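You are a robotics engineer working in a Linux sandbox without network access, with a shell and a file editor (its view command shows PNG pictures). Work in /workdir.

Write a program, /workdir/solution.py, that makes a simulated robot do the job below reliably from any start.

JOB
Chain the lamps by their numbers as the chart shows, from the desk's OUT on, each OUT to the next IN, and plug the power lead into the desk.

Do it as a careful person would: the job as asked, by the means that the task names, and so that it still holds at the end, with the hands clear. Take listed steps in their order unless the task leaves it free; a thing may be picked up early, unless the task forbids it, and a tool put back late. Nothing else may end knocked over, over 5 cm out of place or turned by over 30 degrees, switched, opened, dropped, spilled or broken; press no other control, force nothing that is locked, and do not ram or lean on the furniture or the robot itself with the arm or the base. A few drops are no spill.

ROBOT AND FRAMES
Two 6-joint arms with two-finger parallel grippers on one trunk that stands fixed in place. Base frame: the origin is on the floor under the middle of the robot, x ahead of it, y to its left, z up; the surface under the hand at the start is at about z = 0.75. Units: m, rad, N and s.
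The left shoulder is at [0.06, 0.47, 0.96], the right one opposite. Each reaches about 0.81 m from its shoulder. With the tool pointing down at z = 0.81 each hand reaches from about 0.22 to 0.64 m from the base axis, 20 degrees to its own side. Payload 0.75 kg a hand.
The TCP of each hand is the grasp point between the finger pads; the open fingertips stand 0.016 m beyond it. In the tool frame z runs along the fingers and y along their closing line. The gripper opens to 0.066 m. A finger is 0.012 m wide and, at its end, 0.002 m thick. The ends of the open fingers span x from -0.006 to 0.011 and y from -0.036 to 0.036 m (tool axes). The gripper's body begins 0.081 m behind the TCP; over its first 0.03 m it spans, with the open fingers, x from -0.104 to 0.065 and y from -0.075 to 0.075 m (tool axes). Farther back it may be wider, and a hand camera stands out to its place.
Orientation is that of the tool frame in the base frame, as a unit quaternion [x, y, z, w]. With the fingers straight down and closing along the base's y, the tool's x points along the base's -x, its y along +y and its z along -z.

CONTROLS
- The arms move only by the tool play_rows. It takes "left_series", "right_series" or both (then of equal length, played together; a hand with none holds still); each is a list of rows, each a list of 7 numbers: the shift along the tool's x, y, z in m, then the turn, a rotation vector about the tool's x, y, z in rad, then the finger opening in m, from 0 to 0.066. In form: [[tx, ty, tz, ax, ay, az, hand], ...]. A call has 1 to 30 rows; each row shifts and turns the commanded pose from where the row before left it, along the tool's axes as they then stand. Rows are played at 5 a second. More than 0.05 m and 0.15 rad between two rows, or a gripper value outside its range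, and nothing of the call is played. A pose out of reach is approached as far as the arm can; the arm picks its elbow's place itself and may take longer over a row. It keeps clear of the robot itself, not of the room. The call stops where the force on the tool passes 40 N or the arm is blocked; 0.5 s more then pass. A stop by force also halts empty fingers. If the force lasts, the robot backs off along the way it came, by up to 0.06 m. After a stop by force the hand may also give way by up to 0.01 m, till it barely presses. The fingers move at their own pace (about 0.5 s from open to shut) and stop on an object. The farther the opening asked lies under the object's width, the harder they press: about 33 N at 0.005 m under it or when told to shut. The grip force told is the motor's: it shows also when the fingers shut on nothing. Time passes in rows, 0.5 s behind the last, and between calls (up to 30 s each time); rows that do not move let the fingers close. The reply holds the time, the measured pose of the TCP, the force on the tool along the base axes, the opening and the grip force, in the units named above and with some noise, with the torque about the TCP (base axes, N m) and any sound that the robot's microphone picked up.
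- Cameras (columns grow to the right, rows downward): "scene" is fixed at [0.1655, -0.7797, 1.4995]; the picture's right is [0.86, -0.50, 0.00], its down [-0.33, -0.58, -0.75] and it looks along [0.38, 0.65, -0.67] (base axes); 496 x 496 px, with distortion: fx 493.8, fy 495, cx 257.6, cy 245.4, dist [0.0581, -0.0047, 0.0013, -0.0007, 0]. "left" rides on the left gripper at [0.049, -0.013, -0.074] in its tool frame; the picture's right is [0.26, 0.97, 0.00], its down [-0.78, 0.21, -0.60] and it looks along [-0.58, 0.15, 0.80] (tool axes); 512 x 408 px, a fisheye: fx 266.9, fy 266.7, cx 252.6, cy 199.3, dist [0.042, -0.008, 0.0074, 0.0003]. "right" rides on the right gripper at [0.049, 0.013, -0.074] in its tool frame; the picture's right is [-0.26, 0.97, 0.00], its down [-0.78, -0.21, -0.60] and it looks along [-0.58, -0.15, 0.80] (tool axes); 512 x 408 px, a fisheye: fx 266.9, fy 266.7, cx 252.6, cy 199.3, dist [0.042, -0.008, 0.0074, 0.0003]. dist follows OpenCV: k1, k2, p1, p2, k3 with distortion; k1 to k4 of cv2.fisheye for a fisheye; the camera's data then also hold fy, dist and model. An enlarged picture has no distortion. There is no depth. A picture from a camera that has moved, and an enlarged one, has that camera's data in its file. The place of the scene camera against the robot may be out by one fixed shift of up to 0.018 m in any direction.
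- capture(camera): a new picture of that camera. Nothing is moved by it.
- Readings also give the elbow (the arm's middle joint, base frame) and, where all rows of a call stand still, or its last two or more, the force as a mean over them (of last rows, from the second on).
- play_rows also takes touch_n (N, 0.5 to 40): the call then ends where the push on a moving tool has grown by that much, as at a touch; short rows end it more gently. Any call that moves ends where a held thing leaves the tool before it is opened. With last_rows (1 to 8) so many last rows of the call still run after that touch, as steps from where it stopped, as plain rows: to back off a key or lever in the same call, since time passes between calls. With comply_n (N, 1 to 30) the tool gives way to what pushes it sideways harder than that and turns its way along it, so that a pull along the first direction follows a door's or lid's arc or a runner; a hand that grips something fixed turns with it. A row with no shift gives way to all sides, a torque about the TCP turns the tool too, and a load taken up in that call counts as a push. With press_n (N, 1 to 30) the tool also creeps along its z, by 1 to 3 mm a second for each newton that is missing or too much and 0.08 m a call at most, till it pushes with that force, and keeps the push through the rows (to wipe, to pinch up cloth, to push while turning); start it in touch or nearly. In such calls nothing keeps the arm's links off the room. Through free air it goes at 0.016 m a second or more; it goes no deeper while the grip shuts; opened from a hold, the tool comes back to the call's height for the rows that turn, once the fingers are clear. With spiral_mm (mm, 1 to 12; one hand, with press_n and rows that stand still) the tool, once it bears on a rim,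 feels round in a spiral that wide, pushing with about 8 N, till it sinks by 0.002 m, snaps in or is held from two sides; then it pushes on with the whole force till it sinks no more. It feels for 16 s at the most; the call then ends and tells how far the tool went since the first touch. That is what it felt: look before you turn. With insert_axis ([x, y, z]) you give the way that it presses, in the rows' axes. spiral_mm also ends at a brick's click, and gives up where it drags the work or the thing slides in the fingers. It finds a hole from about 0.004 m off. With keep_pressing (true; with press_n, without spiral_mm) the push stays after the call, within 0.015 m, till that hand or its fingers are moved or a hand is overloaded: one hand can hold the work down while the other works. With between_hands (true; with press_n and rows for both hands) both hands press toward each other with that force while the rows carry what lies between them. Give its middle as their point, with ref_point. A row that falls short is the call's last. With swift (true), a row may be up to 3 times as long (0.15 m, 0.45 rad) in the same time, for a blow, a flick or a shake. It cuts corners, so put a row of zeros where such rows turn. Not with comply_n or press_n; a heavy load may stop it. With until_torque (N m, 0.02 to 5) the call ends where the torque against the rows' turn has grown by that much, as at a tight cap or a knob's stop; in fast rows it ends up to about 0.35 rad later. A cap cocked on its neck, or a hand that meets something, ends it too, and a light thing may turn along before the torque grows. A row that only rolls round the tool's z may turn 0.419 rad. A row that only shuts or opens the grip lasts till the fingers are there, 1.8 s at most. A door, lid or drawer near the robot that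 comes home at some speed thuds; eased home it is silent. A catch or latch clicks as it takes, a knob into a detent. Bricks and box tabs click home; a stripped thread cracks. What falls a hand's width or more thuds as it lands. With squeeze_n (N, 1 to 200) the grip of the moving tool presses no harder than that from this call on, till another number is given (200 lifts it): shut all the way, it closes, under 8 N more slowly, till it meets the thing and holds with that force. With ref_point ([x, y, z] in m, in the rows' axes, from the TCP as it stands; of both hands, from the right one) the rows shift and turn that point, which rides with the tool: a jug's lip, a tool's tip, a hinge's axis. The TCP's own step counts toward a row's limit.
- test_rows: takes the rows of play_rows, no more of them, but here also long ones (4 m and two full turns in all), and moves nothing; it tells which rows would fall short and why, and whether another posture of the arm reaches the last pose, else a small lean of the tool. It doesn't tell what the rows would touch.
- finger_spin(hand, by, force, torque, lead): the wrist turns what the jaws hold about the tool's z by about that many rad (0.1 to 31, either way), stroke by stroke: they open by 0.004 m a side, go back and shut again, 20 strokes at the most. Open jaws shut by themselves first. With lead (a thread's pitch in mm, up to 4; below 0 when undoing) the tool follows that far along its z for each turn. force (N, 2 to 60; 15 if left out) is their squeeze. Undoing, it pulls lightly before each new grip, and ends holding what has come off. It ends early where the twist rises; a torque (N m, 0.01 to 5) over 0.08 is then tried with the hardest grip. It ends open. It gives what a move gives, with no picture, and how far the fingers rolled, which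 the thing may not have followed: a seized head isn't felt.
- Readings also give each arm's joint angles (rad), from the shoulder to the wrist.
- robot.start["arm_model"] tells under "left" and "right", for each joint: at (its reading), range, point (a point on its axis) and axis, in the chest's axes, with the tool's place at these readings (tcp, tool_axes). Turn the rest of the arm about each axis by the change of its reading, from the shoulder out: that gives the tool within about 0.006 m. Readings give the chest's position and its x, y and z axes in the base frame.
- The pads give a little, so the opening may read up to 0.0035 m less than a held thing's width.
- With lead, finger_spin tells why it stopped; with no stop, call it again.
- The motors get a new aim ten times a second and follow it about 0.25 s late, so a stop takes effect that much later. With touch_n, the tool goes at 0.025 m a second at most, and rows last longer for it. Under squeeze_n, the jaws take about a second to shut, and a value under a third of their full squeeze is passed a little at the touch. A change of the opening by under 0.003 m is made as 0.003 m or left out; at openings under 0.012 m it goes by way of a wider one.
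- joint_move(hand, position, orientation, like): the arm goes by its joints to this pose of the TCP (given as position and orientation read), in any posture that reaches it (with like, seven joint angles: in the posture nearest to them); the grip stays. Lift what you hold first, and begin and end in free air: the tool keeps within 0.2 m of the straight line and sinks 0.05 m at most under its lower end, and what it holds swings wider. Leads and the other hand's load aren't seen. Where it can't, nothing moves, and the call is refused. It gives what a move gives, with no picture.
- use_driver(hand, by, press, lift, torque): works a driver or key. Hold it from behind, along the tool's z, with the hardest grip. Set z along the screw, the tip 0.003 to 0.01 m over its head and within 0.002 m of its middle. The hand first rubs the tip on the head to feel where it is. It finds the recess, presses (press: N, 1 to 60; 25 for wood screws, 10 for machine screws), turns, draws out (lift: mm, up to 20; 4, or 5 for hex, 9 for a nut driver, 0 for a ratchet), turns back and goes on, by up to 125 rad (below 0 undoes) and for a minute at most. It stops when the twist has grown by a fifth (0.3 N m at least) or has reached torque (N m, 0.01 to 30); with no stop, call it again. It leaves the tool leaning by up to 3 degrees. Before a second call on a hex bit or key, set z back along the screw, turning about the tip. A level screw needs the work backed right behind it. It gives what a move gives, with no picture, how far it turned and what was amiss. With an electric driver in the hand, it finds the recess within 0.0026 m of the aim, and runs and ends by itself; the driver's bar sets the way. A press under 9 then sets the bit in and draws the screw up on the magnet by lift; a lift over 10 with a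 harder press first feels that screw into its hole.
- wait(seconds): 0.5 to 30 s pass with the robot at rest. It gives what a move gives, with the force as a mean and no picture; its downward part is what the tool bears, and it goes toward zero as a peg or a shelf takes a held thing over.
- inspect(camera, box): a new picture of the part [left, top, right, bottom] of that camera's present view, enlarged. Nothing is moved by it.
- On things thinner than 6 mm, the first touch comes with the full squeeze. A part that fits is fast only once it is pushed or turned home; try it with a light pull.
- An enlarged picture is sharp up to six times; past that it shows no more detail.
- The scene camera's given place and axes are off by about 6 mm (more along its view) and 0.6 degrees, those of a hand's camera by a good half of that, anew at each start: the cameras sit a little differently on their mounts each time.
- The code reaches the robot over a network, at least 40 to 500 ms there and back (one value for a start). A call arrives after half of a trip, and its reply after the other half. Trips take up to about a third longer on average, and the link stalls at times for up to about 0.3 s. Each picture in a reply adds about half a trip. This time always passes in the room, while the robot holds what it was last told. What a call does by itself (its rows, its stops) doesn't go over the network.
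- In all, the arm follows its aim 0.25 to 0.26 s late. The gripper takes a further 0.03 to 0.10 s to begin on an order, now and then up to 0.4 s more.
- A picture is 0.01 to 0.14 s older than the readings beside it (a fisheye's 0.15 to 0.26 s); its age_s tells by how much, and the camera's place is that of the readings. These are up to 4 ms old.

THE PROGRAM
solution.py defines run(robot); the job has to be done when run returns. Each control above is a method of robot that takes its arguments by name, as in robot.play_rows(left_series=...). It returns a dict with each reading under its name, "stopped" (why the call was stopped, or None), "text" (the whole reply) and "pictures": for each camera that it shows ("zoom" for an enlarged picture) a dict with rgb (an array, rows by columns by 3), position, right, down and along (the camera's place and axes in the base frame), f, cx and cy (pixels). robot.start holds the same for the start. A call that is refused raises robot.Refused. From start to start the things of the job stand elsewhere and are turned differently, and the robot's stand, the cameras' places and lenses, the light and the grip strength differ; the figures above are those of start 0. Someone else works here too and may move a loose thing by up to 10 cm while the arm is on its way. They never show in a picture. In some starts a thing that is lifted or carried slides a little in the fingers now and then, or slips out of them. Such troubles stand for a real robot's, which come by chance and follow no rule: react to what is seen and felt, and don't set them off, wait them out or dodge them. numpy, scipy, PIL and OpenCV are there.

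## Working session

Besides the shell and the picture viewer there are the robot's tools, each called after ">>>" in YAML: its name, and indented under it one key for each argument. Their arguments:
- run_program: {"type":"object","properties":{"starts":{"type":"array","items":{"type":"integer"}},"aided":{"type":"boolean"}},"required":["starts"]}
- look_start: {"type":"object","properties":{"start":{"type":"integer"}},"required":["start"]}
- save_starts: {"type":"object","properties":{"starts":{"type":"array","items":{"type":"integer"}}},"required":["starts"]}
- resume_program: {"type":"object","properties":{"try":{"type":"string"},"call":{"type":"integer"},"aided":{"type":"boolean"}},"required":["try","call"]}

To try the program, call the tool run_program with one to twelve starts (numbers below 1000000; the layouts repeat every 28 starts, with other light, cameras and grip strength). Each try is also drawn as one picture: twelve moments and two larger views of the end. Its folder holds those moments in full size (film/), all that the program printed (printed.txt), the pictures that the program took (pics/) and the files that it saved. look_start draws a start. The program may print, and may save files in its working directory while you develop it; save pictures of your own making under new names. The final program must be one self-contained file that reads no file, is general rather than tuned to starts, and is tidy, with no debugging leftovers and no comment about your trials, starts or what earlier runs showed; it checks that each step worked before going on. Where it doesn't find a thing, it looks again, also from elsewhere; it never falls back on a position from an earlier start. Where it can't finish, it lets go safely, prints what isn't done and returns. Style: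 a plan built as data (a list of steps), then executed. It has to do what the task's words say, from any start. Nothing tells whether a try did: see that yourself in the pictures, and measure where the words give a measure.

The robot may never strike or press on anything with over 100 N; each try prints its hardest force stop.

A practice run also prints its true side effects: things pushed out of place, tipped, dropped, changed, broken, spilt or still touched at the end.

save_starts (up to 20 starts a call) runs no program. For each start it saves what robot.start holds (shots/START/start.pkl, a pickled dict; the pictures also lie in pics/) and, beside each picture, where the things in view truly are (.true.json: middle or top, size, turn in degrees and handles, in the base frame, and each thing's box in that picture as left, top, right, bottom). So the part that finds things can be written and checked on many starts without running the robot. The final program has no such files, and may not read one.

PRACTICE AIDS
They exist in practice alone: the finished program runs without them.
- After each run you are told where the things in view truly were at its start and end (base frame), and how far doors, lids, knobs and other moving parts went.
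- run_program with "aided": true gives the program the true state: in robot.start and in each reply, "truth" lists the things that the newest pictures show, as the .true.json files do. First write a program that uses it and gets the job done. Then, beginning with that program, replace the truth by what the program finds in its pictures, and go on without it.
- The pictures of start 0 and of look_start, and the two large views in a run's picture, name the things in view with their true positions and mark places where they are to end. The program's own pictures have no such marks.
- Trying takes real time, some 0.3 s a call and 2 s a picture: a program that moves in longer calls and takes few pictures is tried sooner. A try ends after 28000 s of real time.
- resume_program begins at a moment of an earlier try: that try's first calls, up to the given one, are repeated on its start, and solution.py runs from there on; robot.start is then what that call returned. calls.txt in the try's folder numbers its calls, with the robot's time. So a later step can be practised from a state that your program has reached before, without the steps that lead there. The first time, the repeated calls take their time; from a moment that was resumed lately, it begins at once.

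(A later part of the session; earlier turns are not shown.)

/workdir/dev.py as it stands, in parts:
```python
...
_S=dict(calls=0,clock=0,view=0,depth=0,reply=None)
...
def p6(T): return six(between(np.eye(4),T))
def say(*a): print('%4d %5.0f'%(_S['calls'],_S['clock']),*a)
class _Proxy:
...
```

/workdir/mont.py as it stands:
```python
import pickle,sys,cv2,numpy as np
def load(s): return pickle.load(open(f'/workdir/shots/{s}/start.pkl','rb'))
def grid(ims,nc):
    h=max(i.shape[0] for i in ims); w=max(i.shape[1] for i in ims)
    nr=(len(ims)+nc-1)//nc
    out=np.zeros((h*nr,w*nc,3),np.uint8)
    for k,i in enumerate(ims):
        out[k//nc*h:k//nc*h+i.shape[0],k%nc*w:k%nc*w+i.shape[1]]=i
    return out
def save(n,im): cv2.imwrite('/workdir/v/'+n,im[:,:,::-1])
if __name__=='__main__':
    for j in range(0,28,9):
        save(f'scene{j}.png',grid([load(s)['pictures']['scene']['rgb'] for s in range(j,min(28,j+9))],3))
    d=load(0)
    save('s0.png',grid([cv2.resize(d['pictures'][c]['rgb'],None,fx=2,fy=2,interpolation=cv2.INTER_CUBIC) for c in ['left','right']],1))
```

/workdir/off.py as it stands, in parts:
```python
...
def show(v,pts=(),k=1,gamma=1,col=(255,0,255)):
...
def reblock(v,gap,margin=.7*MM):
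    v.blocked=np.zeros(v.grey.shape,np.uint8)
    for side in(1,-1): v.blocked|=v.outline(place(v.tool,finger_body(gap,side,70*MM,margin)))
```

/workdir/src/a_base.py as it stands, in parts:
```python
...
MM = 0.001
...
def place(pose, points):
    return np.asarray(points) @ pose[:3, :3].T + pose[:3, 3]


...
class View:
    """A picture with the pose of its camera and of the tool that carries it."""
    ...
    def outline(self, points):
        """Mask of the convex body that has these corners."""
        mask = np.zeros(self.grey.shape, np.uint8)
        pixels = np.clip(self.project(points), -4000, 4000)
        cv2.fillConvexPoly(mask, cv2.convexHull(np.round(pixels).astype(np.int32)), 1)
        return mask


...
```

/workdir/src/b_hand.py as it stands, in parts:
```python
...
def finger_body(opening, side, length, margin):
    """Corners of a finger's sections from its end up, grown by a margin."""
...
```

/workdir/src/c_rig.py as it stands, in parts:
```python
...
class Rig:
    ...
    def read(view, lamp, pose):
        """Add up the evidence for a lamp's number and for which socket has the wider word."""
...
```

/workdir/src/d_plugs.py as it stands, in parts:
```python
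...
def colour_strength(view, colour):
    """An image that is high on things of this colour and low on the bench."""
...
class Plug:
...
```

>>> run_program:
  starts: [0,1,4,8]

```text
start 0: the program ran to its end; ended at 252 s after 191 calls; force stops 1, the hardest at 57 N; side effects: none; picture: runs/016_start0/film.png
truly, at the start (base frame, m): yellow lead middle [0.295, 0.181, 0.753]; yellow plug middle [0.401, 0.199, 0.757], turned -96.0 degrees; yellow plug middle [0.395, 0.143, 0.757], turned -96.0 degrees; red lead middle [0.35, -0.025, 0.753]; red plug middle [0.457, -0.016, 0.757], turned -101.0 degrees; red plug middle [0.447, -0.071, 0.757], turned -101.0 degrees; white lead middle [0.276, -0.152, 0.753]; white plug middle [0.375, -0.113, 0.757], turned -83.0 degrees; white plug middle [0.382, -0.168, 0.757], turned -83.0 degrees; blue lead middle [0.244, -0.232, 0.753]; blue plug middle [0.351, -0.24, 0.757], turned -110.0 degrees; blue plug middle [0.332, -0.293, 0.757], turned -110.0 degrees; orange lead middle [0.303, -0.431, 0.753]; orange plug middle [0.399, -0.384, 0.757], turned -79.0 degrees; orange plug middle [0.41, -0.439, 0.757], turned -79.0 degrees; power lead middle [0.402, 0.298, 0.755]
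truly, at the end (base frame, m): yellow lead middle [0.328, 0.134, 0.758]; yellow plug middle [0.399, 0.189, 0.779], turned -89.0 degrees; yellow plug middle [0.453, 0.123, 0.757], turned -86.0 degrees; red lead middle [0.35, -0.025, 0.753]; red plug middle [0.457, -0.016, 0.757], turned -101.0 degrees; red plug middle [0.447, -0.071, 0.757], turned -101.0 degrees; white lead middle [0.276, -0.152, 0.753]; white plug middle [0.375, -0.113, 0.757], turned -83.0 degrees; white plug middle [0.382, -0.168, 0.757], turned -83.0 degrees; blue lead middle [0.244, -0.232, 0.753]; blue plug middle [0.351, -0.24, 0.757], turned -110.0 degrees; blue plug middle [0.332, -0.293, 0.757], turned -110.0 degrees; orange lead middle [0.303, -0.431, 0.753]; orange plug middle [0.399, -0.384, 0.757], turned -79.0 degrees; orange plug middle [0.41, -0.439, 0.757], turned -79.0 degrees; power lead middle [0.402, 0.297, 0.755]
31.7  -2.8  -0.9] seat   -0.8   -0.0    0.2 |  -0.4   3.3   0.7 q 0.84
 122   161   see True kin [-6.7 -0.9 -0.6] vis [-7.5 -1.1  0.8] seat   -0.4   -0.2    0.7 |  -1.0  -2.9  -0.2 q 0.99
 124   163   see True kin [-4.6  0.8 -0.8] vis [-3.5  1.2 -1.3] seat    0.7    0.2   -0.4 |   0.5   0.1  -0.3 q 0.92
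 126   165    follow failed yellow  481.9  155.2  774.5 |  -0.5   0.6   0.8 q 0.99 c 0.26
 133   176 put down  400.3  194.1  758.1 |   0.0   0.0   1.0
the desk's OUT: the yellow plug isn't seen in the fingers
 138   181 over 0.194 [('yellow', 400.0, 193.0, 6, 0.68)]
 147   192 pick left tilt 15 yellow  403.3  191.3  783.2 |   0.6  -0.3   4.2 gap 15.8 seat    2.0    0.5    0.4 |   1.3  -0.8  -0.2 q 0.96
 150   196   see True kin [-28.7  -1.4  -0.9] vis [-29.2  -2.5  -1.9] seat    0.2    0.0   -0.2 |  -1.3   0.1  -0.2 q 0.93
 154   200   see True kin [-6.6 -0.6  0.3] vis [-6.7 -0.1  0.2] seat   -0.1   -0.0    0.1 |   0.2   0.5  -0.0 q 0.93
 157   205   press 6 [2.9 0.3 0.6] F [-5.9  1.   0.9] lag [12.6 12.9  1.9]
 158   205   see True kin [2.9 0.3 0.6] vis [ 1.1  0.6 -0.8] seat   -1.3   -0.1    0.2 |   1.2   5.7   1.4 q 0.96
 159   206   press 9 [ 6.   0.2 -0.9] F [-3.4 -6.5  5.8] lag [16.  19.1  4.4]
 160   206    follow failed yellow  491.0  156.5  774.2 |  -0.0  -3.1   0.9 q 0.97 c 0.07
 167   219 put down  399.5  193.4  758.1 |   0.0   0.0   6.2
the desk's OUT: the yellow plug isn't seen in the fingers
 172   225 over 0.193 [('yellow', 403.0, 183.0, 18, 0.45)]
 174   228    follow failed yellow  394.1  184.5  757.9 |   0.3   0.4  12.6 q 0.22 c 0.78
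 174   228 pick left tilt 15 yellow  394.1  184.5  757.9 |   0.3   0.4  12.6 gap 34.0 the yellow plug isn't where it was seen
the desk's OUT: the yellow plug isn't where it was seen
 179   234 over 0.183 [('yellow', 404.0, 183.0, 6, 0.54), ('yellow', 452.0, 122.0, 4, 0.76), ('yellow', 351.0, 166.0, -152, 0.32)]
 186   243    !! stopped in row 1 (left hand): the force on the tool passed its limit at 57 N (the readings are from after the stop); the commanded pose is now the measured one None []
 186   243 pick left tilt 15 yellow  454.2  124.1  756.7 |  -0.9  -0.5   3.9 gap 24.0 the fingers don't hold the yellow plug by its sides
the desk's OUT: the fingers don't hold the yellow plug by its sides
Stopped: the desk's OUT couldn't be plugged. Not plugged: the desk's OUT, lamp 1's IN, lamp 1's OUT, lamp 2's IN, lamp 2's OUT, lamp 3's IN, lamp 3's OUT, lamp 4's IN, lamp 4's OUT, lamp 5's IN, the desk's power socket.

start 1: the program ran to its end; ended at 294 s after 230 calls; force stops 0; side effects: none; picture: runs/016_start1/film.png
truly, at the start (base frame, m): yellow lead middle [0.329, 0.146, 0.753]; yellow plug middle [0.418, 0.205, 0.757], turned -72.0 degrees; yellow plug middle [0.436, 0.152, 0.757], turned -71.0 degrees; red lead middle [0.402, 0.016, 0.753]; red plug middle [0.509, 0.03, 0.757], turned -98.0 degrees; red plug middle [0.501, -0.026, 0.757], turned -98.0 degrees; white lead middle [0.351, -0.142, 0.753]; white plug middle [0.443, -0.088, 0.757], turned -74.0 degrees; white plug middle [0.458, -0.142, 0.757], turned -74.0 degrees; blue lead middle [0.352, -0.242, 0.753]; blue plug middle [0.451, -0.198, 0.757], turned -81.0 degrees; blue plug middle [0.459, -0.253, 0.757], turned -81.0 degrees; orange lead middle [0.32, -0.362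, 0.753]; orange plug middle [0.427, -0.349, 0.757], turned -98.0 degrees; orange plug middle [0.418, -0.405, 0.757], turned -98.0 degrees; power lead middle [0.447, 0.294, 0.755]
truly, at the end (base frame, m): yellow lead middle [0.374, 0.123, 0.753]; yellow plug middle [0.425, 0.208, 0.76], turned -59.0 degrees; yellow plug middle [0.5, 0.136, 0.757], turned -75.0 degrees; red lead middle [0.402, 0.016, 0.753]; red plug middle [0.509, 0.03, 0.757], turned -98.0 degrees; red plug middle [0.501, -0.026, 0.757], turned -98.0 degrees; white lead middle [0.351, -0.142, 0.753]; white plug middle [0.443, -0.088, 0.757], turned -74.0 degrees; white plug middle [0.458, -0.142, 0.757], turned -74.0 degrees; blue lead middle [0.352, -0.242, 0.753]; blue plug middle [0.451, -0.198, 0.757], turned -81.0 degrees; blue plug middle [0.459, -0.253, 0.757], turned -81.0 degrees; orange lead middle [0.32, -0.362, 0.753]; orange plug middle [0.427, -0.349, 0.757], turned -98.0 degrees; orange plug middle [0.418, -0.405, 0.757], turned -98.0 degrees; power lead middle [0.447, 0.295, 0.755]
 see True kin [-4.   1.4 -1.5] vis [-3.8  1.4 -1.2] seat   -0.1   -0.1    0.1 |   0.2   0.2  -0.2 q 0.89
 152   194   see True kin [-3.3  0.8 -0.8] vis [-2.9  0.6 -0.9] seat    0.1   -0.0   -0.1 |  -0.3  -0.0  -0.0 q 0.89
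 155   198   press 6 [1.2 0.  1.2] F [-14.5   5.    0.1] lag [15.  13.2  0.5]
 156   198   see True kin [1.2 0.  1.2] vis [0.9 0.2 0.5] seat   -0.4    0.1   -0.5 |   0.9   3.2   0.6 q 0.89
 157   200   press 9 [ 6.5 -1.1  0.1] F [-1.5 -8.3  3.6] lag [16.7 21.   4.2]
 158   200    follow failed yellow  533.4  156.5  773.3 |  -0.1  -0.5   1.3 q 0.87 c 0.10
 165   212 put down  426.5  208.6  759.0 |   0.0   0.0  25.2
the desk's OUT: the yellow plug isn't seen in the fingers
 170   218 over 0.209 [('yellow', 427.0, 211.0, 29, 0.8), ('yellow', 481.0, 133.0, 15, 0.34)]
 179   229 pick left tilt 15 yellow  428.2  211.5  787.6 |   1.7  -5.2  26.1 gap 15.9 seat   -3.1    0.5    1.0 |   0.6  -5.0  -0.0 q 0.86
 182   233   see True kin [-30.1   0.8   1.3] vis [-28.3  -2.3   2.4] seat   -0.0    0.2   -0.0 |  -0.0  -0.1   0.8 q 0.94
 186   237   see True kin [-5.8  0.2  0.5] vis [-5.8 -0.7  1. ] seat   -0.2   -0.2    0.3 |  -0.2   0.5  -0.3 q 0.91
 189   241   press 6 [0.2 0.4 0.8] F [-12.5   3.6   2. ] lag [15.3 13.2 -0.5]
 190   241   see True kin [0.2 0.4 0.8] vis [-0.1  0.3  0.4] seat   -0.3    0.2    0.1 |   1.0   3.0   0.9 q 0.96
 191   243   press 9 [ 3.6 -0.2  0. ] F [-4.  -6.2  6.2] lag [17.8 20.6  2.7]
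 192   243   see True kin [ 3.6 -0.2  0. ] vis [2.7 0.5 1.1] seat   -0.4    0.2    0.7 |  -0.1  -2.8   0.3 q 0.83
 193   245   press 12 [11.7  8.2  3.5] F [-12.7   2.9  -2.5] lag [19.6 19.9  2.3]
 194   245    follow failed yellow  537.8  171.5  775.2 |   0.3  -1.4   1.1 q 0.97 c 0.43
 201   256 put down  426.9  210.8  759.2 |   0.0   0.0  29.2
the desk's OUT: the yellow plug isn't seen in the fingers
 206   262 over 0.211 [('yellow', 429.0, 211.0, 29, 0.8)]
 215   272 pick left tilt 15 yellow  430.0  210.1  789.3 |   3.2  -4.1  28.9 gap 16.1 seat   -0.8    0.2    0.5 |   2.1  -4.5  -0.7 q 0.85
 218   276   see False kin [-30.6   2.2   2.3] vis [-29.3   1.9   2.3] seat    0.6    0.2   -0.5 |  -1.4  -0.1   0.2 q 0.86
 225   288 put down  429.1  211.2  759.5 |   0.0   0.0  29.0
the desk's OUT: the socket isn't seen past the plug
Stopped: the desk's OUT couldn't be plugged. Not plugged: the desk's OUT, lamp 1's IN, lamp 1's OUT, lamp 2's IN, lamp 2's OUT, lamp 3's IN, lamp 3's OUT, lamp 4's IN, lamp 4's OUT, lamp 5's IN, the desk's power socket.

start 4: the program ran to its end; ended at 315 s after 240 calls; force stops 0; side effects: none; picture: runs/016_start4/film.png
truly, at the start (base frame, m): yellow lead middle [0.396, 0.225, 0.753]; yellow plug middle [0.502, 0.236, 0.757], turned -99.0 degrees; yellow plug middle [0.493, 0.18, 0.757], turned -99.0 degrees; red lead middle [0.388, 0.085, 0.753]; red plug middle [0.495, 0.075, 0.757], turned -110.0 degrees; red plug middle [0.475, 0.022, 0.757], turned -110.0 degrees; white lead middle [0.382, -0.078, 0.753]; white plug middle [0.488, -0.093, 0.757], turned -113.0 degrees; white plug middle [0.466, -0.144, 0.757], turned -113.0 degrees; blue lead middle [0.409, -0.214, 0.753]; blue plug middle [0.515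, -0.195, 0.757], turned -94.0 degrees; blue plug middle [0.51, -0.25, 0.757], turned -94.0 degrees; orange lead middle [0.353, -0.299, 0.753]; orange plug middle [0.458, -0.321, 0.757], turned -117.0 degrees; orange plug middle [0.433, -0.371, 0.757], turned -117.0 degrees; power lead middle [0.452, 0.352, 0.755]
truly, at the end (base frame, m): yellow lead middle [0.397, 0.19, 0.753]; yellow plug middle [0.493, 0.219, 0.757], turned -94.0 degrees; yellow plug middle [0.506, 0.18, 0.757], turned -85.0 degrees; red lead middle [0.388, 0.085, 0.753]; red plug middle [0.495, 0.075, 0.757], turned -110.0 degrees; red plug middle [0.475, 0.022, 0.757], turned -110.0 degrees; white lead middle [0.382, -0.078, 0.753]; white plug middle [0.488, -0.093, 0.757], turned -113.0 degrees; white plug middle [0.466, -0.144, 0.757], turned -113.0 degrees; blue lead middle [0.409, -0.214, 0.753]; blue plug middle [0.515, -0.195, 0.757], turned -94.0 degrees; blue plug middle [0.51, -0.25, 0.757], turned -94.0 degrees; orange lead middle [0.353, -0.299, 0.753]; orange plug middle [0.458, -0.321, 0.757], turned -117.0 degrees; orange plug middle [0.433, -0.371, 0.757], turned -117.0 degrees; power lead middle [0.452, 0.352, 0.755]
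[-5.7 -1.  -1.7] vis [-5.6 -0.6 -1.5] seat   -0.0   -0.0    0.0 |   0.0  -0.1  -0.1 q 0.96
 160   213   see True kin [-4.9 -0.8  0.2] vis [-4.4 -1.  -0.2] seat    0.3   -0.1   -0.1 |  -0.7   0.0  -0.4 q 0.91
 163   217   press 6 [ 1.9 -1.1  1.5] F [-13.8   2.9   2.8] lag [15.7 15.9  3.5]
 164   217   see True kin [ 1.9 -1.1  1.5] vis [ 1.9 -0.6  1.5] seat   -0.4   -0.0    0.3 |   0.3   0.0   0.2 q 0.77
 165   219   press 9 [ 3.7 -2.2  2.1] F [-14.1   1.9  -1.3] lag [20.7 21.1  6.9]
 166   219    follow failed yellow  545.4  205.1  775.4 |  -0.4   1.3  -1.9 q 0.78 c 0.38
 173   231 put down  501.9  221.6  757.6 |   0.0   0.0 -13.3
the desk's OUT: the yellow plug isn't seen in the fingers
 178   236 over 0.222 [('yellow', 500.0, 219.0, -13, 0.75), ('yellow', 516.0, 179.0, 2, 0.77)]
 187   247 pick left tilt 15 yellow  503.0  217.4  784.4 |  -1.3   0.5 -13.4 gap 16.1 seat    0.9    0.2    0.8 |  -0.3   0.4  -0.3 q 0.85
 190   252   see True kin [-31.1  -1.1  -1.6] vis [-29.3  -7.    0.8] seat   -2.2   -0.4    1.5 |   0.5  -0.0  -0.3 q 0.75
 194   256   see True kin [-7.7 -0.9 -1.1] vis [-6.  -0.2 -2.2] seat    1.2    0.3   -0.7 |  -0.0   0.8   0.7 q 0.86
 196   258   see True kin [-6.5 -1.7 -1.9] vis [-5.9 -1.5 -2. ] seat    0.2    0.0   -0.1 |  -0.1  -0.2   0.0 q 0.84
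 198   259   see True kin [-5.8 -1.3 -0.9] vis [-5.  -1.5 -0.6] seat    0.2   -0.1   -0.1 |  -0.4   0.0  -0.3 q 0.87
 200   261   see True kin [-4.3 -1.   0.9] vis [-4.2 -1.1  1.2] seat    0.1    0.0   -0.0 |  -0.2  -0.0  -0.1 q 0.90
 203   265   press 6 [ 1.5 -1.6 -0.3] F [-16.1   3.7   4. ] lag [15.3 16.1  3.5]
 204   265    follow failed yellow  542.6  207.4  774.2 |  -0.2  -1.2  -0.1 q 0.82 c 0.48
 211   277 put down  500.0  219.3  757.8 |   0.0   0.0 -12.6
the desk's OUT: the yellow plug isn't seen in the fingers
 216   282 over 0.219 [('yellow', 498.0, 216.0, -12, 0.6), ('yellow', 517.0, 180.0, 4, 0.7)]
 225   293 pick left tilt 15 yellow  517.2  178.8  782.7 |   1.0   0.7   3.5 gap 16.1 seat   -0.7   -0.3    1.5 |   1.2  -0.2  -0.8 q 0.79
 228   297   see False kin [-30.8  -2.9   0.9] vis [-29.8  -3.    0.8] seat    0.2    0.0   -0.1 |  -1.0   0.4   0.1 q 0.84
 235   308 put down  516.7  179.6  758.0 |   0.0   0.0   3.7
the desk's OUT: the socket isn't seen past the plug
Stopped: the desk's OUT couldn't be plugged. Not plugged: the desk's OUT, lamp 1's IN, lamp 1's OUT, lamp 2's IN, lamp 2's OUT, lamp 3's IN, lamp 3's OUT, lamp 4's IN, lamp 4's OUT, lamp 5's IN, the desk's power socket.

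start 8: the program ran to its end; ended at 265 s after 238 calls; force stops 0; side effects: none; picture: runs/016_start8/film.png
truly, at the start (base frame, m): yellow lead middle [0.35, 0.067, 0.753]; yellow plug middle [0.444, 0.119, 0.757], turned -76.0 degrees; yellow plug middle [0.457, 0.064, 0.757], turned -76.0 degrees; red lead middle [0.393, -0.066, 0.753]; red plug middle [0.467, 0.012, 0.757], turned -59.0 degrees; red plug middle [0.496, -0.036, 0.757], turned -59.0 degrees; white lead middle [0.4, -0.162, 0.753]; white plug middle [0.492, -0.107, 0.757], turned -74.0 degrees; white plug middle [0.507, -0.161, 0.757], turned -74.0 degrees; blue lead middle [0.389, -0.312, 0.753]; blue plug middle [0.481, -0.257, 0.757], turned -74.0 degrees; blue plug middle [0.496, -0.311, 0.757], turned -74.0 degrees; orange lead middle [0.314, -0.443, 0.753]; orange plug middle [0.398, -0.376, 0.757], turned -67.0 degrees; orange plug middle [0.42, -0.428, 0.757], turned -67.0 degrees; power lead middle [0.44, 0.296, 0.755]
truly, at the end (base frame, m): yellow lead middle [0.364, 0.105, 0.753]; yellow plug middle [0.461, 0.093, 0.757], turned -112.0 degrees; yellow plug middle [0.464, 0.053, 0.757], turned -109.0 degrees; red lead middle [0.393, -0.066, 0.753]; red plug middle [0.467, 0.012, 0.757], turned -59.0 degrees; red plug middle [0.496, -0.036, 0.757], turned -59.0 degrees; white lead middle [0.4, -0.162, 0.753]; white plug middle [0.492, -0.107, 0.757], turned -74.0 degrees; white plug middle [0.507, -0.161, 0.757], turned -74.0 degrees; blue lead middle [0.389, -0.312, 0.753]; blue plug middle [0.481, -0.257, 0.757], turned -74.0 degrees; blue plug middle [0.496, -0.311, 0.757], turned -74.0 degrees; orange lead middle [0.314, -0.443, 0.753];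 orange plug middle [0.398, -0.376, 0.757], turned -67.0 degrees; orange plug middle [0.42, -0.428, 0.757], turned -67.0 degrees; power lead middle [0.44, 0.296, 0.755]
   0.0   2.4
the desk's OUT: the yellow plug isn't seen in the fingers
 144   161 over 0.062 [('yellow', 480.0, 104.0, -6, 0.82), ('yellow', 468.0, 54.0, -1, 0.66)]
 153   170 pick left tilt 15 yellow  483.0  106.4  778.8 |   1.7  -0.3  -6.7 gap 15.8 seat    2.0    0.5    0.1 |   1.6  -0.6  -1.2 q 0.94
 156   174   see True kin [-29.6  -1.6   0.6] vis [-33.2  -0.9  -0.3] seat   -1.5   -0.1    0.7 |  -0.5   3.5   1.1 q 0.78
 160   178   see True kin [-7.1 -0.6  1. ] vis [-8.  -2.4  2.1] seat   -0.5   -0.3    0.8 |  -1.4  -2.7  -0.6 q 0.90
 162   179   see True kin [-4.9  0.2  0. ] vis [-4.7 -0.4  0.3] seat   -0.3    0.0    0.2 |   0.2   0.1   0.3 q 0.91
 165   182   press 6 [ 1.7 -0.4  0.1] F [-12.1   4.9   3.2] lag [13.7 15.5  1.1]
 166   182    follow failed yellow  540.0  161.6  774.4 |   1.1   1.8   1.7 q 0.95 c 0.15
 173   193 put down  479.6  104.5  757.5 |   0.0   0.0  -6.3
the desk's OUT: the yellow plug isn't seen in the fingers
 178   198 over 0.105 [('yellow', 471.0, 52.0, -9, 0.8), ('yellow', 478.0, 100.0, -12, 0.68)]
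 187   207 pick left tilt 15 yellow  481.8  101.7  780.6 |   1.4  -0.9  -9.2 gap 16.0 seat   -1.4    0.6    1.7 |   1.4  -0.8   0.8 q 0.92
 190   211   see True kin [-30.6  -1.4   1. ] vis [-32.2  -1.5   0.4] seat    0.0    0.0   -0.1 |  -0.7  -0.6  -0.3 q 0.92
 194   214   see True kin [-6.7  0.7 -0.4] vis [-7.7 -1.  -0.4] seat   -0.6   -0.2    0.6 |   0.1   1.0   0.1 q 0.98
 197   218   press 6 [ 0.4 -0.7 -0. ] F [-13.8   4.4   1.9] lag [15.2 16.6  1.4]
 198   218    follow failed yellow  538.6  162.6  774.5 |   1.1   2.0   1.0 q 0.92 c 0.14
 205   228 put down  477.5   99.6  757.8 |   0.0   0.0 -11.7
the desk's OUT: the yellow plug isn't seen in the fingers
 210   232 over 0.100 [('yellow', 474.0, 94.0, -17, 0.75), ('yellow', 471.0, 51.0, -17, 0.55)]
 219   241 pick left tilt 15 yellow  480.5   91.8  780.0 |   1.3   0.1 -16.7 gap 15.8 seat    0.1    0.7    0.2 |   1.1   0.1  -0.2 q 0.90
 222   245   see True kin [-30.1  -2.    0.2] vis [-33.2  -1.6  -0.6] seat   -1.4   -0.1    0.5 |  -0.5   3.5   1.0 q 0.76
 226   249    follow failed yellow  531.6  161.0  776.4 |  -0.9  -2.5  -0.4 q 0.92 c 0.27
 233   258 put down  473.8   94.0  757.7 |   0.0   0.0 -17.1
the desk's OUT: the yellow plug isn't seen in the fingers
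Stopped: the desk's OUT couldn't be plugged. Not plugged: the desk's OUT, lamp 1's IN, lamp 1's OUT, lamp 2's IN, lamp 2's OUT, lamp 3's IN, lamp 3's OUT, lamp 4's IN, lamp 4's OUT, lamp 5's IN, the desk's power socket.
```

```bash
cd /workdir; cat >> off.py <<'E'

def raw(run):
    out=[]
    with open(f'/workdir/runs/{run}/log.pkl','rb') as f:
        while True:
            try: out.append(pickle.load(f))
            except EOFError: return out
def getview(run,e,L=None):
    fs=[f for f in glob.glob(f'/workdir/runs/{run}/pics/{e["call"]+1:03d}_*.png')]
    v=View.__new__(View); v.__dict__.update({k:e[k] for k in('size','focal','centre','fisheye','pose','joints','tool')})
    v.rgb=cv2.imread(fs[0])[:,:,::-1].astype(np.float32); v.grey=v.rgb.mean(2); reblock(v,e['gap']); v.n=e['call']; v.gap=e['gap']; v.hand=e['hand']; v.who=e['who']
    return v
def views(run,sel=None):
    L=raw(run)
    for e in L:
        if e['tag']=='view' and (sel is None or (e['call'] in sel if not isinstance(sel,str) else sel in e['who'])):
            v=getview(run,e); v.fits=[f for f in L if f['tag']=='fit' and f['n']==e['call']]; v.follows=[f for f in L if f['tag']=='follow' and f['n']==e['call']]
            v.sees=[f for f in L if f['tag']=='see' and f['call']==e['call']]
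            yield v
def draw(v,gamma=.75,fits=True):
    im=(255*(v.rgb/255)**gamma).astype(np.uint8).copy()
    F=v.fits if fits else []
    F=[f for i,f in enumerate(F) if i==len(F)-1 or np.linalg.norm(F[i+1]['pose'][:3,3]-f['pose'][:3,3])>.007]
    for f in F:
        n=min(len(f['px']),len(f['agree']))
        for u,a,s in zip(f['px'][:n],f['agree'],f['vis']):
            if s and abs(u).max()<3000: cv2.circle(im,tuple(u.round().astype(int)),1,(255,0,255) if a else (0,255,255),-1)
    cv2.putText(im,f'{v.n} {v.who}',(5,18),0,.6,(255,255,255),2)
    return im
E
cat > vw.py <<'E'
from off import *
ims=[]; cols=4; nofit=False
for a in sys.argv[1:]:
    if a.startswith('-c'): cols=int(a[2:]); continue
    if a=='-n': nofit=True; continue
    run,sel=a.split(':'); run=run.replace('/','_start'); run=run.zfill(3+len(run)-run.index('_'))
    if sel[0].isdigit():
        s=set()
        for p in sel.split(','):
            b=list(map(int,p.split('-'))); s|=set(range(b[0],b[-1]+1))
        sel=s
    ims+=[draw(v,fits=not nofit) for v in views(run,sel)]
g=grid(ims,cols)
if g.shape[1]>1700: g=cv2.resize(g,None,fx=1700/g.shape[1],fy=1700/g.shape[1],interpolation=cv2.INTER_AREA)
save('a.png',g); print(len(ims))
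E
python3 - <<'E'
s=open('/workdir/dev.py').read()
s=s.replace("def say(*a): print('%4d %5.0f'%(_S['calls'],_S['clock']),*a)","""_print=print
def say(*a):
    with open('trace.txt','a') as f: _print('%4d %5.0f'%(_S['calls'],_S['clock']),*a,file=f)
def print(*a): say('>>>',*a); _print(*a)""")
open('/workdir/dev.py','w').write(s)
E
head -60 runs/016_start1/printed.txt | cut -c1-260; python3 vw.py 16/1:156,158,194,218 16/4:166,190,228 16/8:166
```

```text
   4     6 fingers True   -0.8   -0.1    4.0 |   0.0   0.0  -0.5
   8    11 lamps 2 2 [498.3  37.3 887.4]
  10    13 lamps 1 2 [505.2 142.  888.9]
  12    15 lamps 0 2 [500.9 249.  892.8]
  15    20 fingers True   -2.8    1.4    5.6 |  -0.1   0.0   0.1
  17    23 lamps 1 2 [460.7 -37.5 883.6]
  19    24 lamps 1 3 [ 465.3 -140.9  892.1]
  21    26 lamps 1 3 [ 465.7 -250.4  890.3]
  23    28 lamps 2 4 [ 464.  -359.6  891.5]
  25    30 lamps 1 5 [ 463.9 -468.7  887.6]
  27    32 lamps 0 5 [ 465.9 -577.2  888.3]
  27    32 False  550.9   49.5  750.0 |   0.0   0.0  -0.1 [0.81 0.51 0.45 0.25 0.37] [17.   63.08]
  27    32 False  550.8  -78.3  750.0 |   0.0   0.0  -0.0 [0.58 0.76 0.95 0.53 0.71] [22.6 85.2]
  27    32 True  536.3  194.9  750.0 |   0.0   0.0   1.6 [0. 0. 0. 0. 0.] [0. 0.]
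  27    32 False  549.4 -205.1  750.0 |   0.0   0.0  -0.9 [0.36 0.57 0.45 0.25 0.3 ] [14.99 53.41]
  27    32 False  549.6 -333.7  750.0 |   0.0   0.0  -0.2 [0.17 0.16 0.21 0.36 0.17] [ 8.69 29.59]
  27    32 False  549.1 -461.6  750.0 |   0.0   0.0  -0.2 [0.16 0.19 0.28 0.18 0.35] [ 8.58 28.74]
  29    34 over -0.450 [('orange', 423.0, -405.0, -9, 0.9), ('orange', 432.0, -349.0, -8, 0.91), ('blue', 464.0, -249.0, 9, 0.68), ('blue', 456.0, -192.0, 12, 0.86), ('white', 275.0, -666.0, -91, 0.63)]
  31    38 over -0.310 [('orange', 431.0, -351.0, -8, 0.93), ('orange', 423.0, -406.0, -9, 0.95), ('blue', 464.0, -252.0, 8, 0.92), ('blue', 456.0, -196.0, 9, 0.97), ('white', 463.0, -139.0, 15, 0.97), ('white', 448.0, -85.0, 15, 0.98), ('white', 275.0, -526.0
  33    41 over -0.170 [('orange', 431.0, -352.0, -9, 0.94), ('orange', 423.0, -408.0, -9, 0.92), ('orange', 423.0, -390.0, -6, 0.39), ('red', 492.0, -25.0, -2, 0.36), ('blue', 455.0, -197.0, 9, 0.93), ('blue', 463.0, -253.0, 10, 0.89), ('white', 448.0, -85.0,
  35    45 over -0.030 [('yellow', 441.0, 153.0, 18, 0.98), ('red', 505.0, -28.0, -9, 0.8), ('blue', 455.0, -199.0, 8, 0.7), ('blue', 462.0, -252.0, 10, 0.66), ('white', 462.0, -141.0, 16, 0.98), ('white', 447.0, -87.0, 15, 0.94), ('white', 275.0, -287.0, -90,
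  38    53 over 0.110 [('yellow', 440.0, 154.0, 18, 0.89), ('yellow', 422.0, 207.0, 19, 0.88), ('red', 497.0, -27.0, -8, 0.61), ('white', 448.0, -87.0, 15, 0.84), ('white', 463.0, -141.0, 16, 0.85)]
  40    57 over 0.250 [('yellow', 423.0, 207.0, 18, 0.87), ('yellow', 440.0, 154.0, 18, 0.91), ('red', 513.0, 28.0, -6, 0.73), ('white', 277.0, 415.0, -90, 0.4), ('white', 277.0, 474.0, 90, 0.35)]
  40    57 [("the desk's OUT", 'yellow', 1, np.float64(0.159)), ("lamp 1's IN", 'yellow', 0, np.float64(0.076)), ("lamp 1's OUT", 'red', 1, np.float64(0.02)), ("lamp 2's IN", 'red', 0, np.float64(-0.178)), ("lamp 2's OUT", 'white', -1, np.float64(-0.234)), ("l
  42    60 over 0.154 [('yellow', 423.0, 208.0, 18, 0.88), ('yellow', 440.0, 154.0, 19, 0.9)]
  51    71 pick left tilt 15 yellow  424.0  207.0  783.3 |  -0.8  -0.8  17.8 gap 15.9 seat   -0.7    0.4    0.5 |  -0.9  -0.6  -0.6 q 0.82
  54    75   see True kin [-29.9  -1.1   1. ] vis [-30.3  -0.6   1.3] seat    0.2    0.2   -0.2 |  -0.4  -0.0   0.4 q 0.88
  58    79    follow failed yellow  520.5  157.4  774.0 |   0.4   0.2   1.6 q 0.91 c 0.47
  65    90 put down  422.6  207.5  758.5 |   0.0   0.0  18.3
the desk's OUT: the yellow plug isn't seen in the fingers
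  70    95 over 0.208 [('yellow', 424.0, 208.0, 16, 0.51), ('yellow', 472.0, 141.0, 13, 0.87)]
  79   106 pick left tilt 15 yellow  473.2  140.7  782.1 |   0.6  -0.6  12.9 gap 15.9 seat   -2.4    0.6   -0.6 |   0.4  -0.5   0.0 q 0.85
  82   110   see True kin [-29.6  -0.4   0.6] vis [-30.3  -0.1   1.1] seat    0.0    0.0   -0.0 |  -1.2  -0.1   0.0 q 0.91
  86   114   see True kin [-5.9 -0.6  0.1] vis [-6.2 -1.3  1. ] seat   -0.7   -0.1    0.6 |   0.5   0.3   0.2 q 0.92
  88   116    follow failed yellow  523.0  158.0  774.3 |  -0.3   0.1   2.1 q 0.94 c 0.37
  95   127 put down  472.5  141.2  757.5 |   0.0   0.0  13.0
the desk's OUT: the yellow plug isn't seen in the fingers
 100   132 over 0.141 [('yellow', 427.0, 207.0, 23, 0.87), ('yellow', 473.0, 144.0, 16, 0.83)]
 109   143 pick left tilt 15 yellow  427.8  205.9  784.7 |  -0.6  -0.8  22.5 gap 15.9 seat   -0.5    0.4    0.5 |  -0.6  -0.5  -0.5 q 0.87
 112   147   see True kin [-29.8  -0.8   1. ] vis [-27.7  -0.4   0.3] seat    2.4    0.8   -1.8 |   1.5  -0.7  -0.5 q 0.92
 116   151   see True kin [-6.   0.4  0.5] vis [-8.2 -0.4  2.5] seat   -2.3   -0.6    1.9 |  -1.5   1.0   0.8 q 0.90
 118   153    follow failed yellow  522.3  159.0  773.5 |   0.2   0.1   1.8 q 0.85 c 0.30
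 125   164 put down  426.7  206.7  758.4 |   0.0   0.0  23.3
the desk's OUT: the yellow plug isn't seen in the fingers
 130   169 over 0.207 [('yellow', 426.0, 209.0, 25, 0.83), ('yellow', 485.0, 141.0, 16, 0.9)]
 139   181 pick left tilt 15 yellow  428.4  207.7  785.3 |  -0.6  -2.8  24.0 gap 15.9 seat    0.5    0.4    0.3 |  -1.0  -2.2  -0.7 q 0.88
 142   185   see True kin [-29.2  -0.5   2.8] vis [-29.3   0.    3.2] seat    0.5    0.3   -0.4 |  -0.1  -0.1   0.2 q 0.86
 146   189   see True kin [-5.9 -0.3  0. ] vis [-6.6 -1.1  0.8] seat   -0.8   -0.2    0.7 |   0.4   0.5   0.3 q 0.93
 148   191   see True kin [-4.2  1.2 -2.1] vis [-4.2  1.1 -1.8] seat   -0.3   -0.0    0.3 |   0.2   0.4   0.1 q 0.89
 150   192   see True kin [-4.   1.4 -1.5] vis [-3.8  1.4 -1.2] seat   -0.1   -0.1    0.1 |   0.2   0.2  -0.2 q 0.89
 152   194   see True kin [-3.3  0.8 -0.8] vis [-2.9  0.6 -0.9] seat    0.1   -0.0   -0.1 |  -0.3  -0.0  -0.0 q 0.89
 155   198   press 6 [1.2 0.  1.2] F [-14.5   5.    0.1] lag [15.  13.2  0.5]
 156   198   see True kin [1.2 0.  1.2] vis [0.9 0.2 0.5] seat   -0.4    0.1   -0.5 |   0.9   3.2   0.6 q 0.89
 157   200   press 9 [ 6.5 -1.1  0.1] F [-1.5 -8.3  3.6] lag [16.7 21.   4.2]
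 158   200    follow failed yellow  533.4  156.5  773.3 |  -0.1  -0.5   1.3 q 0.87 c 0.10
 165   212 put down  426.5  208.6  759.0 |   0.0   0.0  25.2
the desk's OUT: the yellow plug isn't seen in the fingers
 170   218 over 0.209 [('yellow', 427.0, 211.0, 29, 0.8), ('yellow', 481.0, 133.0, 15, 0.34)]
 179   229 pick left tilt 15 yellow  428.2  211.5  787.6 |   1.7  -5.2  26.1 gap 15.9 seat   -3.1    0.5    1.0 |   0.6  -5.0  -0.0 q 0.86
 182   233   see True kin [-30.1   0.8   1.3] vis [-28.3  -2.3   2.4] seat   -0.0    0.2   -0.0 |  -0.0  -0.1   0.8 q 0.94Traceback (most recent call last):
  File "/workdir/vw.py", line 12, in <module>
    ims+=[draw(v,fits=not nofit) for v in views(run,sel)]
                                          ~~~~~^^^^^^^^^
  File "/workdir/off.py", line 49, in views
    v=getview(run,e); v.fits=[f for f in L if f['tag']=='fit' and f['n']==e['call']]; v.follows=[f for f in L if f['tag']=='follow' and f['n']==e['call']]
  File "/workdir/off.py", line 43, in getview
    v.rgb=cv2.imread(fs[0])[:,:,::-1].astype(np.float32); v.grey=v.rgb.mean(2); reblock(v,e['gap']); v.n=e['call']; v.gap=e['gap']; v.hand=e['hand']; v.who=e['who']
                     ~~^^^
IndexError: list index out of range
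```

View /workdir/v/a.png

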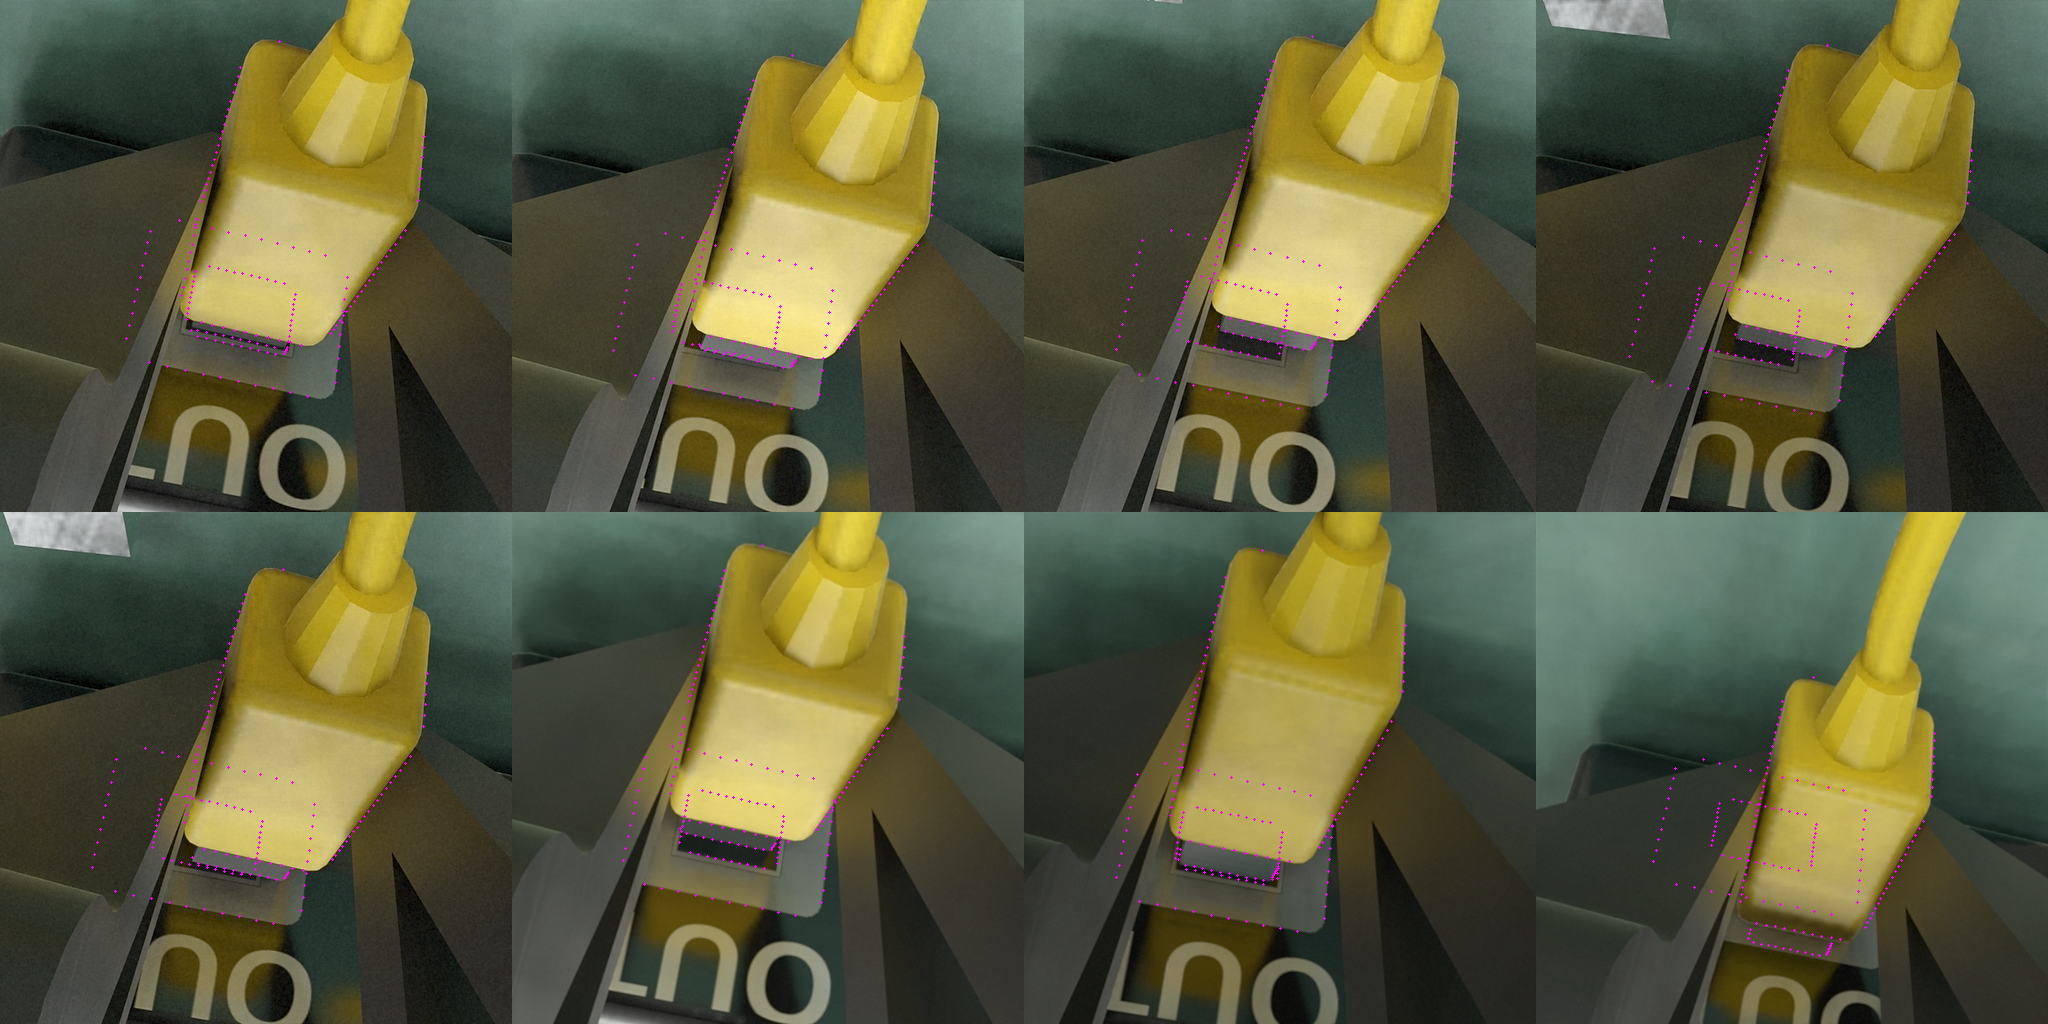

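```bash
cd /workdir; python3 - <<'E'
s=open('off.py').read()
s=s.replace("""    fs=[f for f in glob.glob(f'/workdir/runs/{run}/pics/{e["call"]+1:03d}_*.png')]""","""    fs=sorted([f for f in glob.glob(f'/workdir/runs/{run}/pics/*.png') if not os.path.basename(f).startswith('000')],key=lambda f:int(os.path.basename(f).split('_')[0]))[e['k']:]""")
s=s.replace("""    L=raw(run)
    for e in L:""","""    L=raw(run)
    for k,e in enumerate([e for e in L if e['tag']=='view']): e['k']=k
    for e in L:""")
open('off.py','w').write(s)
E
ls runs/016_start1/pics/*.png | wc -l; grep -c 'inspect\|capture' runs/016_start1/calls.txt; python3 vw.py 16/1:156,158,194,218 16/4:166,190,228 16/8:166
```

```text
66
63
8
```

View /workdir/v/a.png

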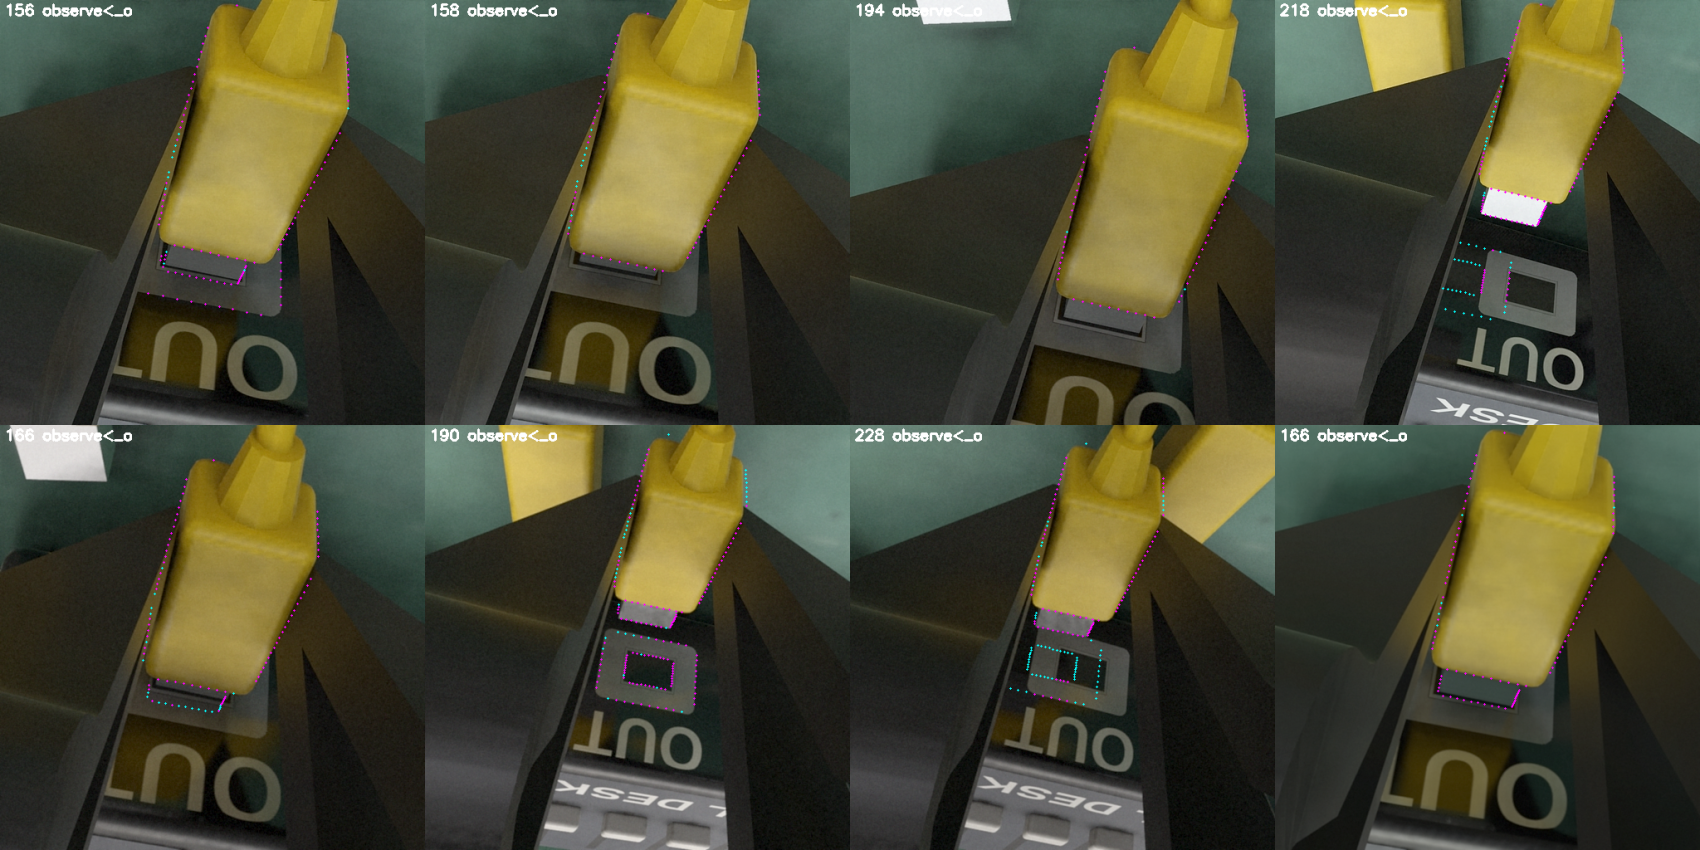

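```bash
cd /workdir; python3 - <<'E'
from off import *
ims=[]
for run,sel in(('016_start1',{112,116}),):
  for v in views(run,sel):
    v.blocked=np.zeros(v.grey.shape,np.uint8)|v.outline(place(v.tool,finger_body(v.gap,-1,70*MM,0)))
    p=Plug('yellow',v.follows[-1]['pose'])
    a=show(v,[place(p.pose,p.outline(v,p.pose,True)[:,:3])],k=2,gamma=.7)[:760,200:950]
    c=colour_strength(v,'yellow'); c=cv2.resize(np.clip(c*1.5+40,0,255).astype(np.uint8),None,fx=2,fy=2)[:760,200:950]
    ims+=[a,np.dstack([c]*3)]
save('a.png',grid(ims,2))
d=pickle.load(open('shots/1/start.pkl','rb'))
a=cv2.imread('runs/016_start1/film/11_294s.png') if os.path.exists('runs/016_start1/film/11_294s.png') else cv2.imread(sorted(glob.glob('runs/016_start1/film/*'))[-1])
save('b.png',grid([cv2.resize(x[80:400,100:496],None,fx=2,fy=2,interpolation=cv2.INTER_CUBIC) for x in(d['pictures']['scene']['rgb'],a[:,:,::-1])],2))
E
```

```text
(no output)
```

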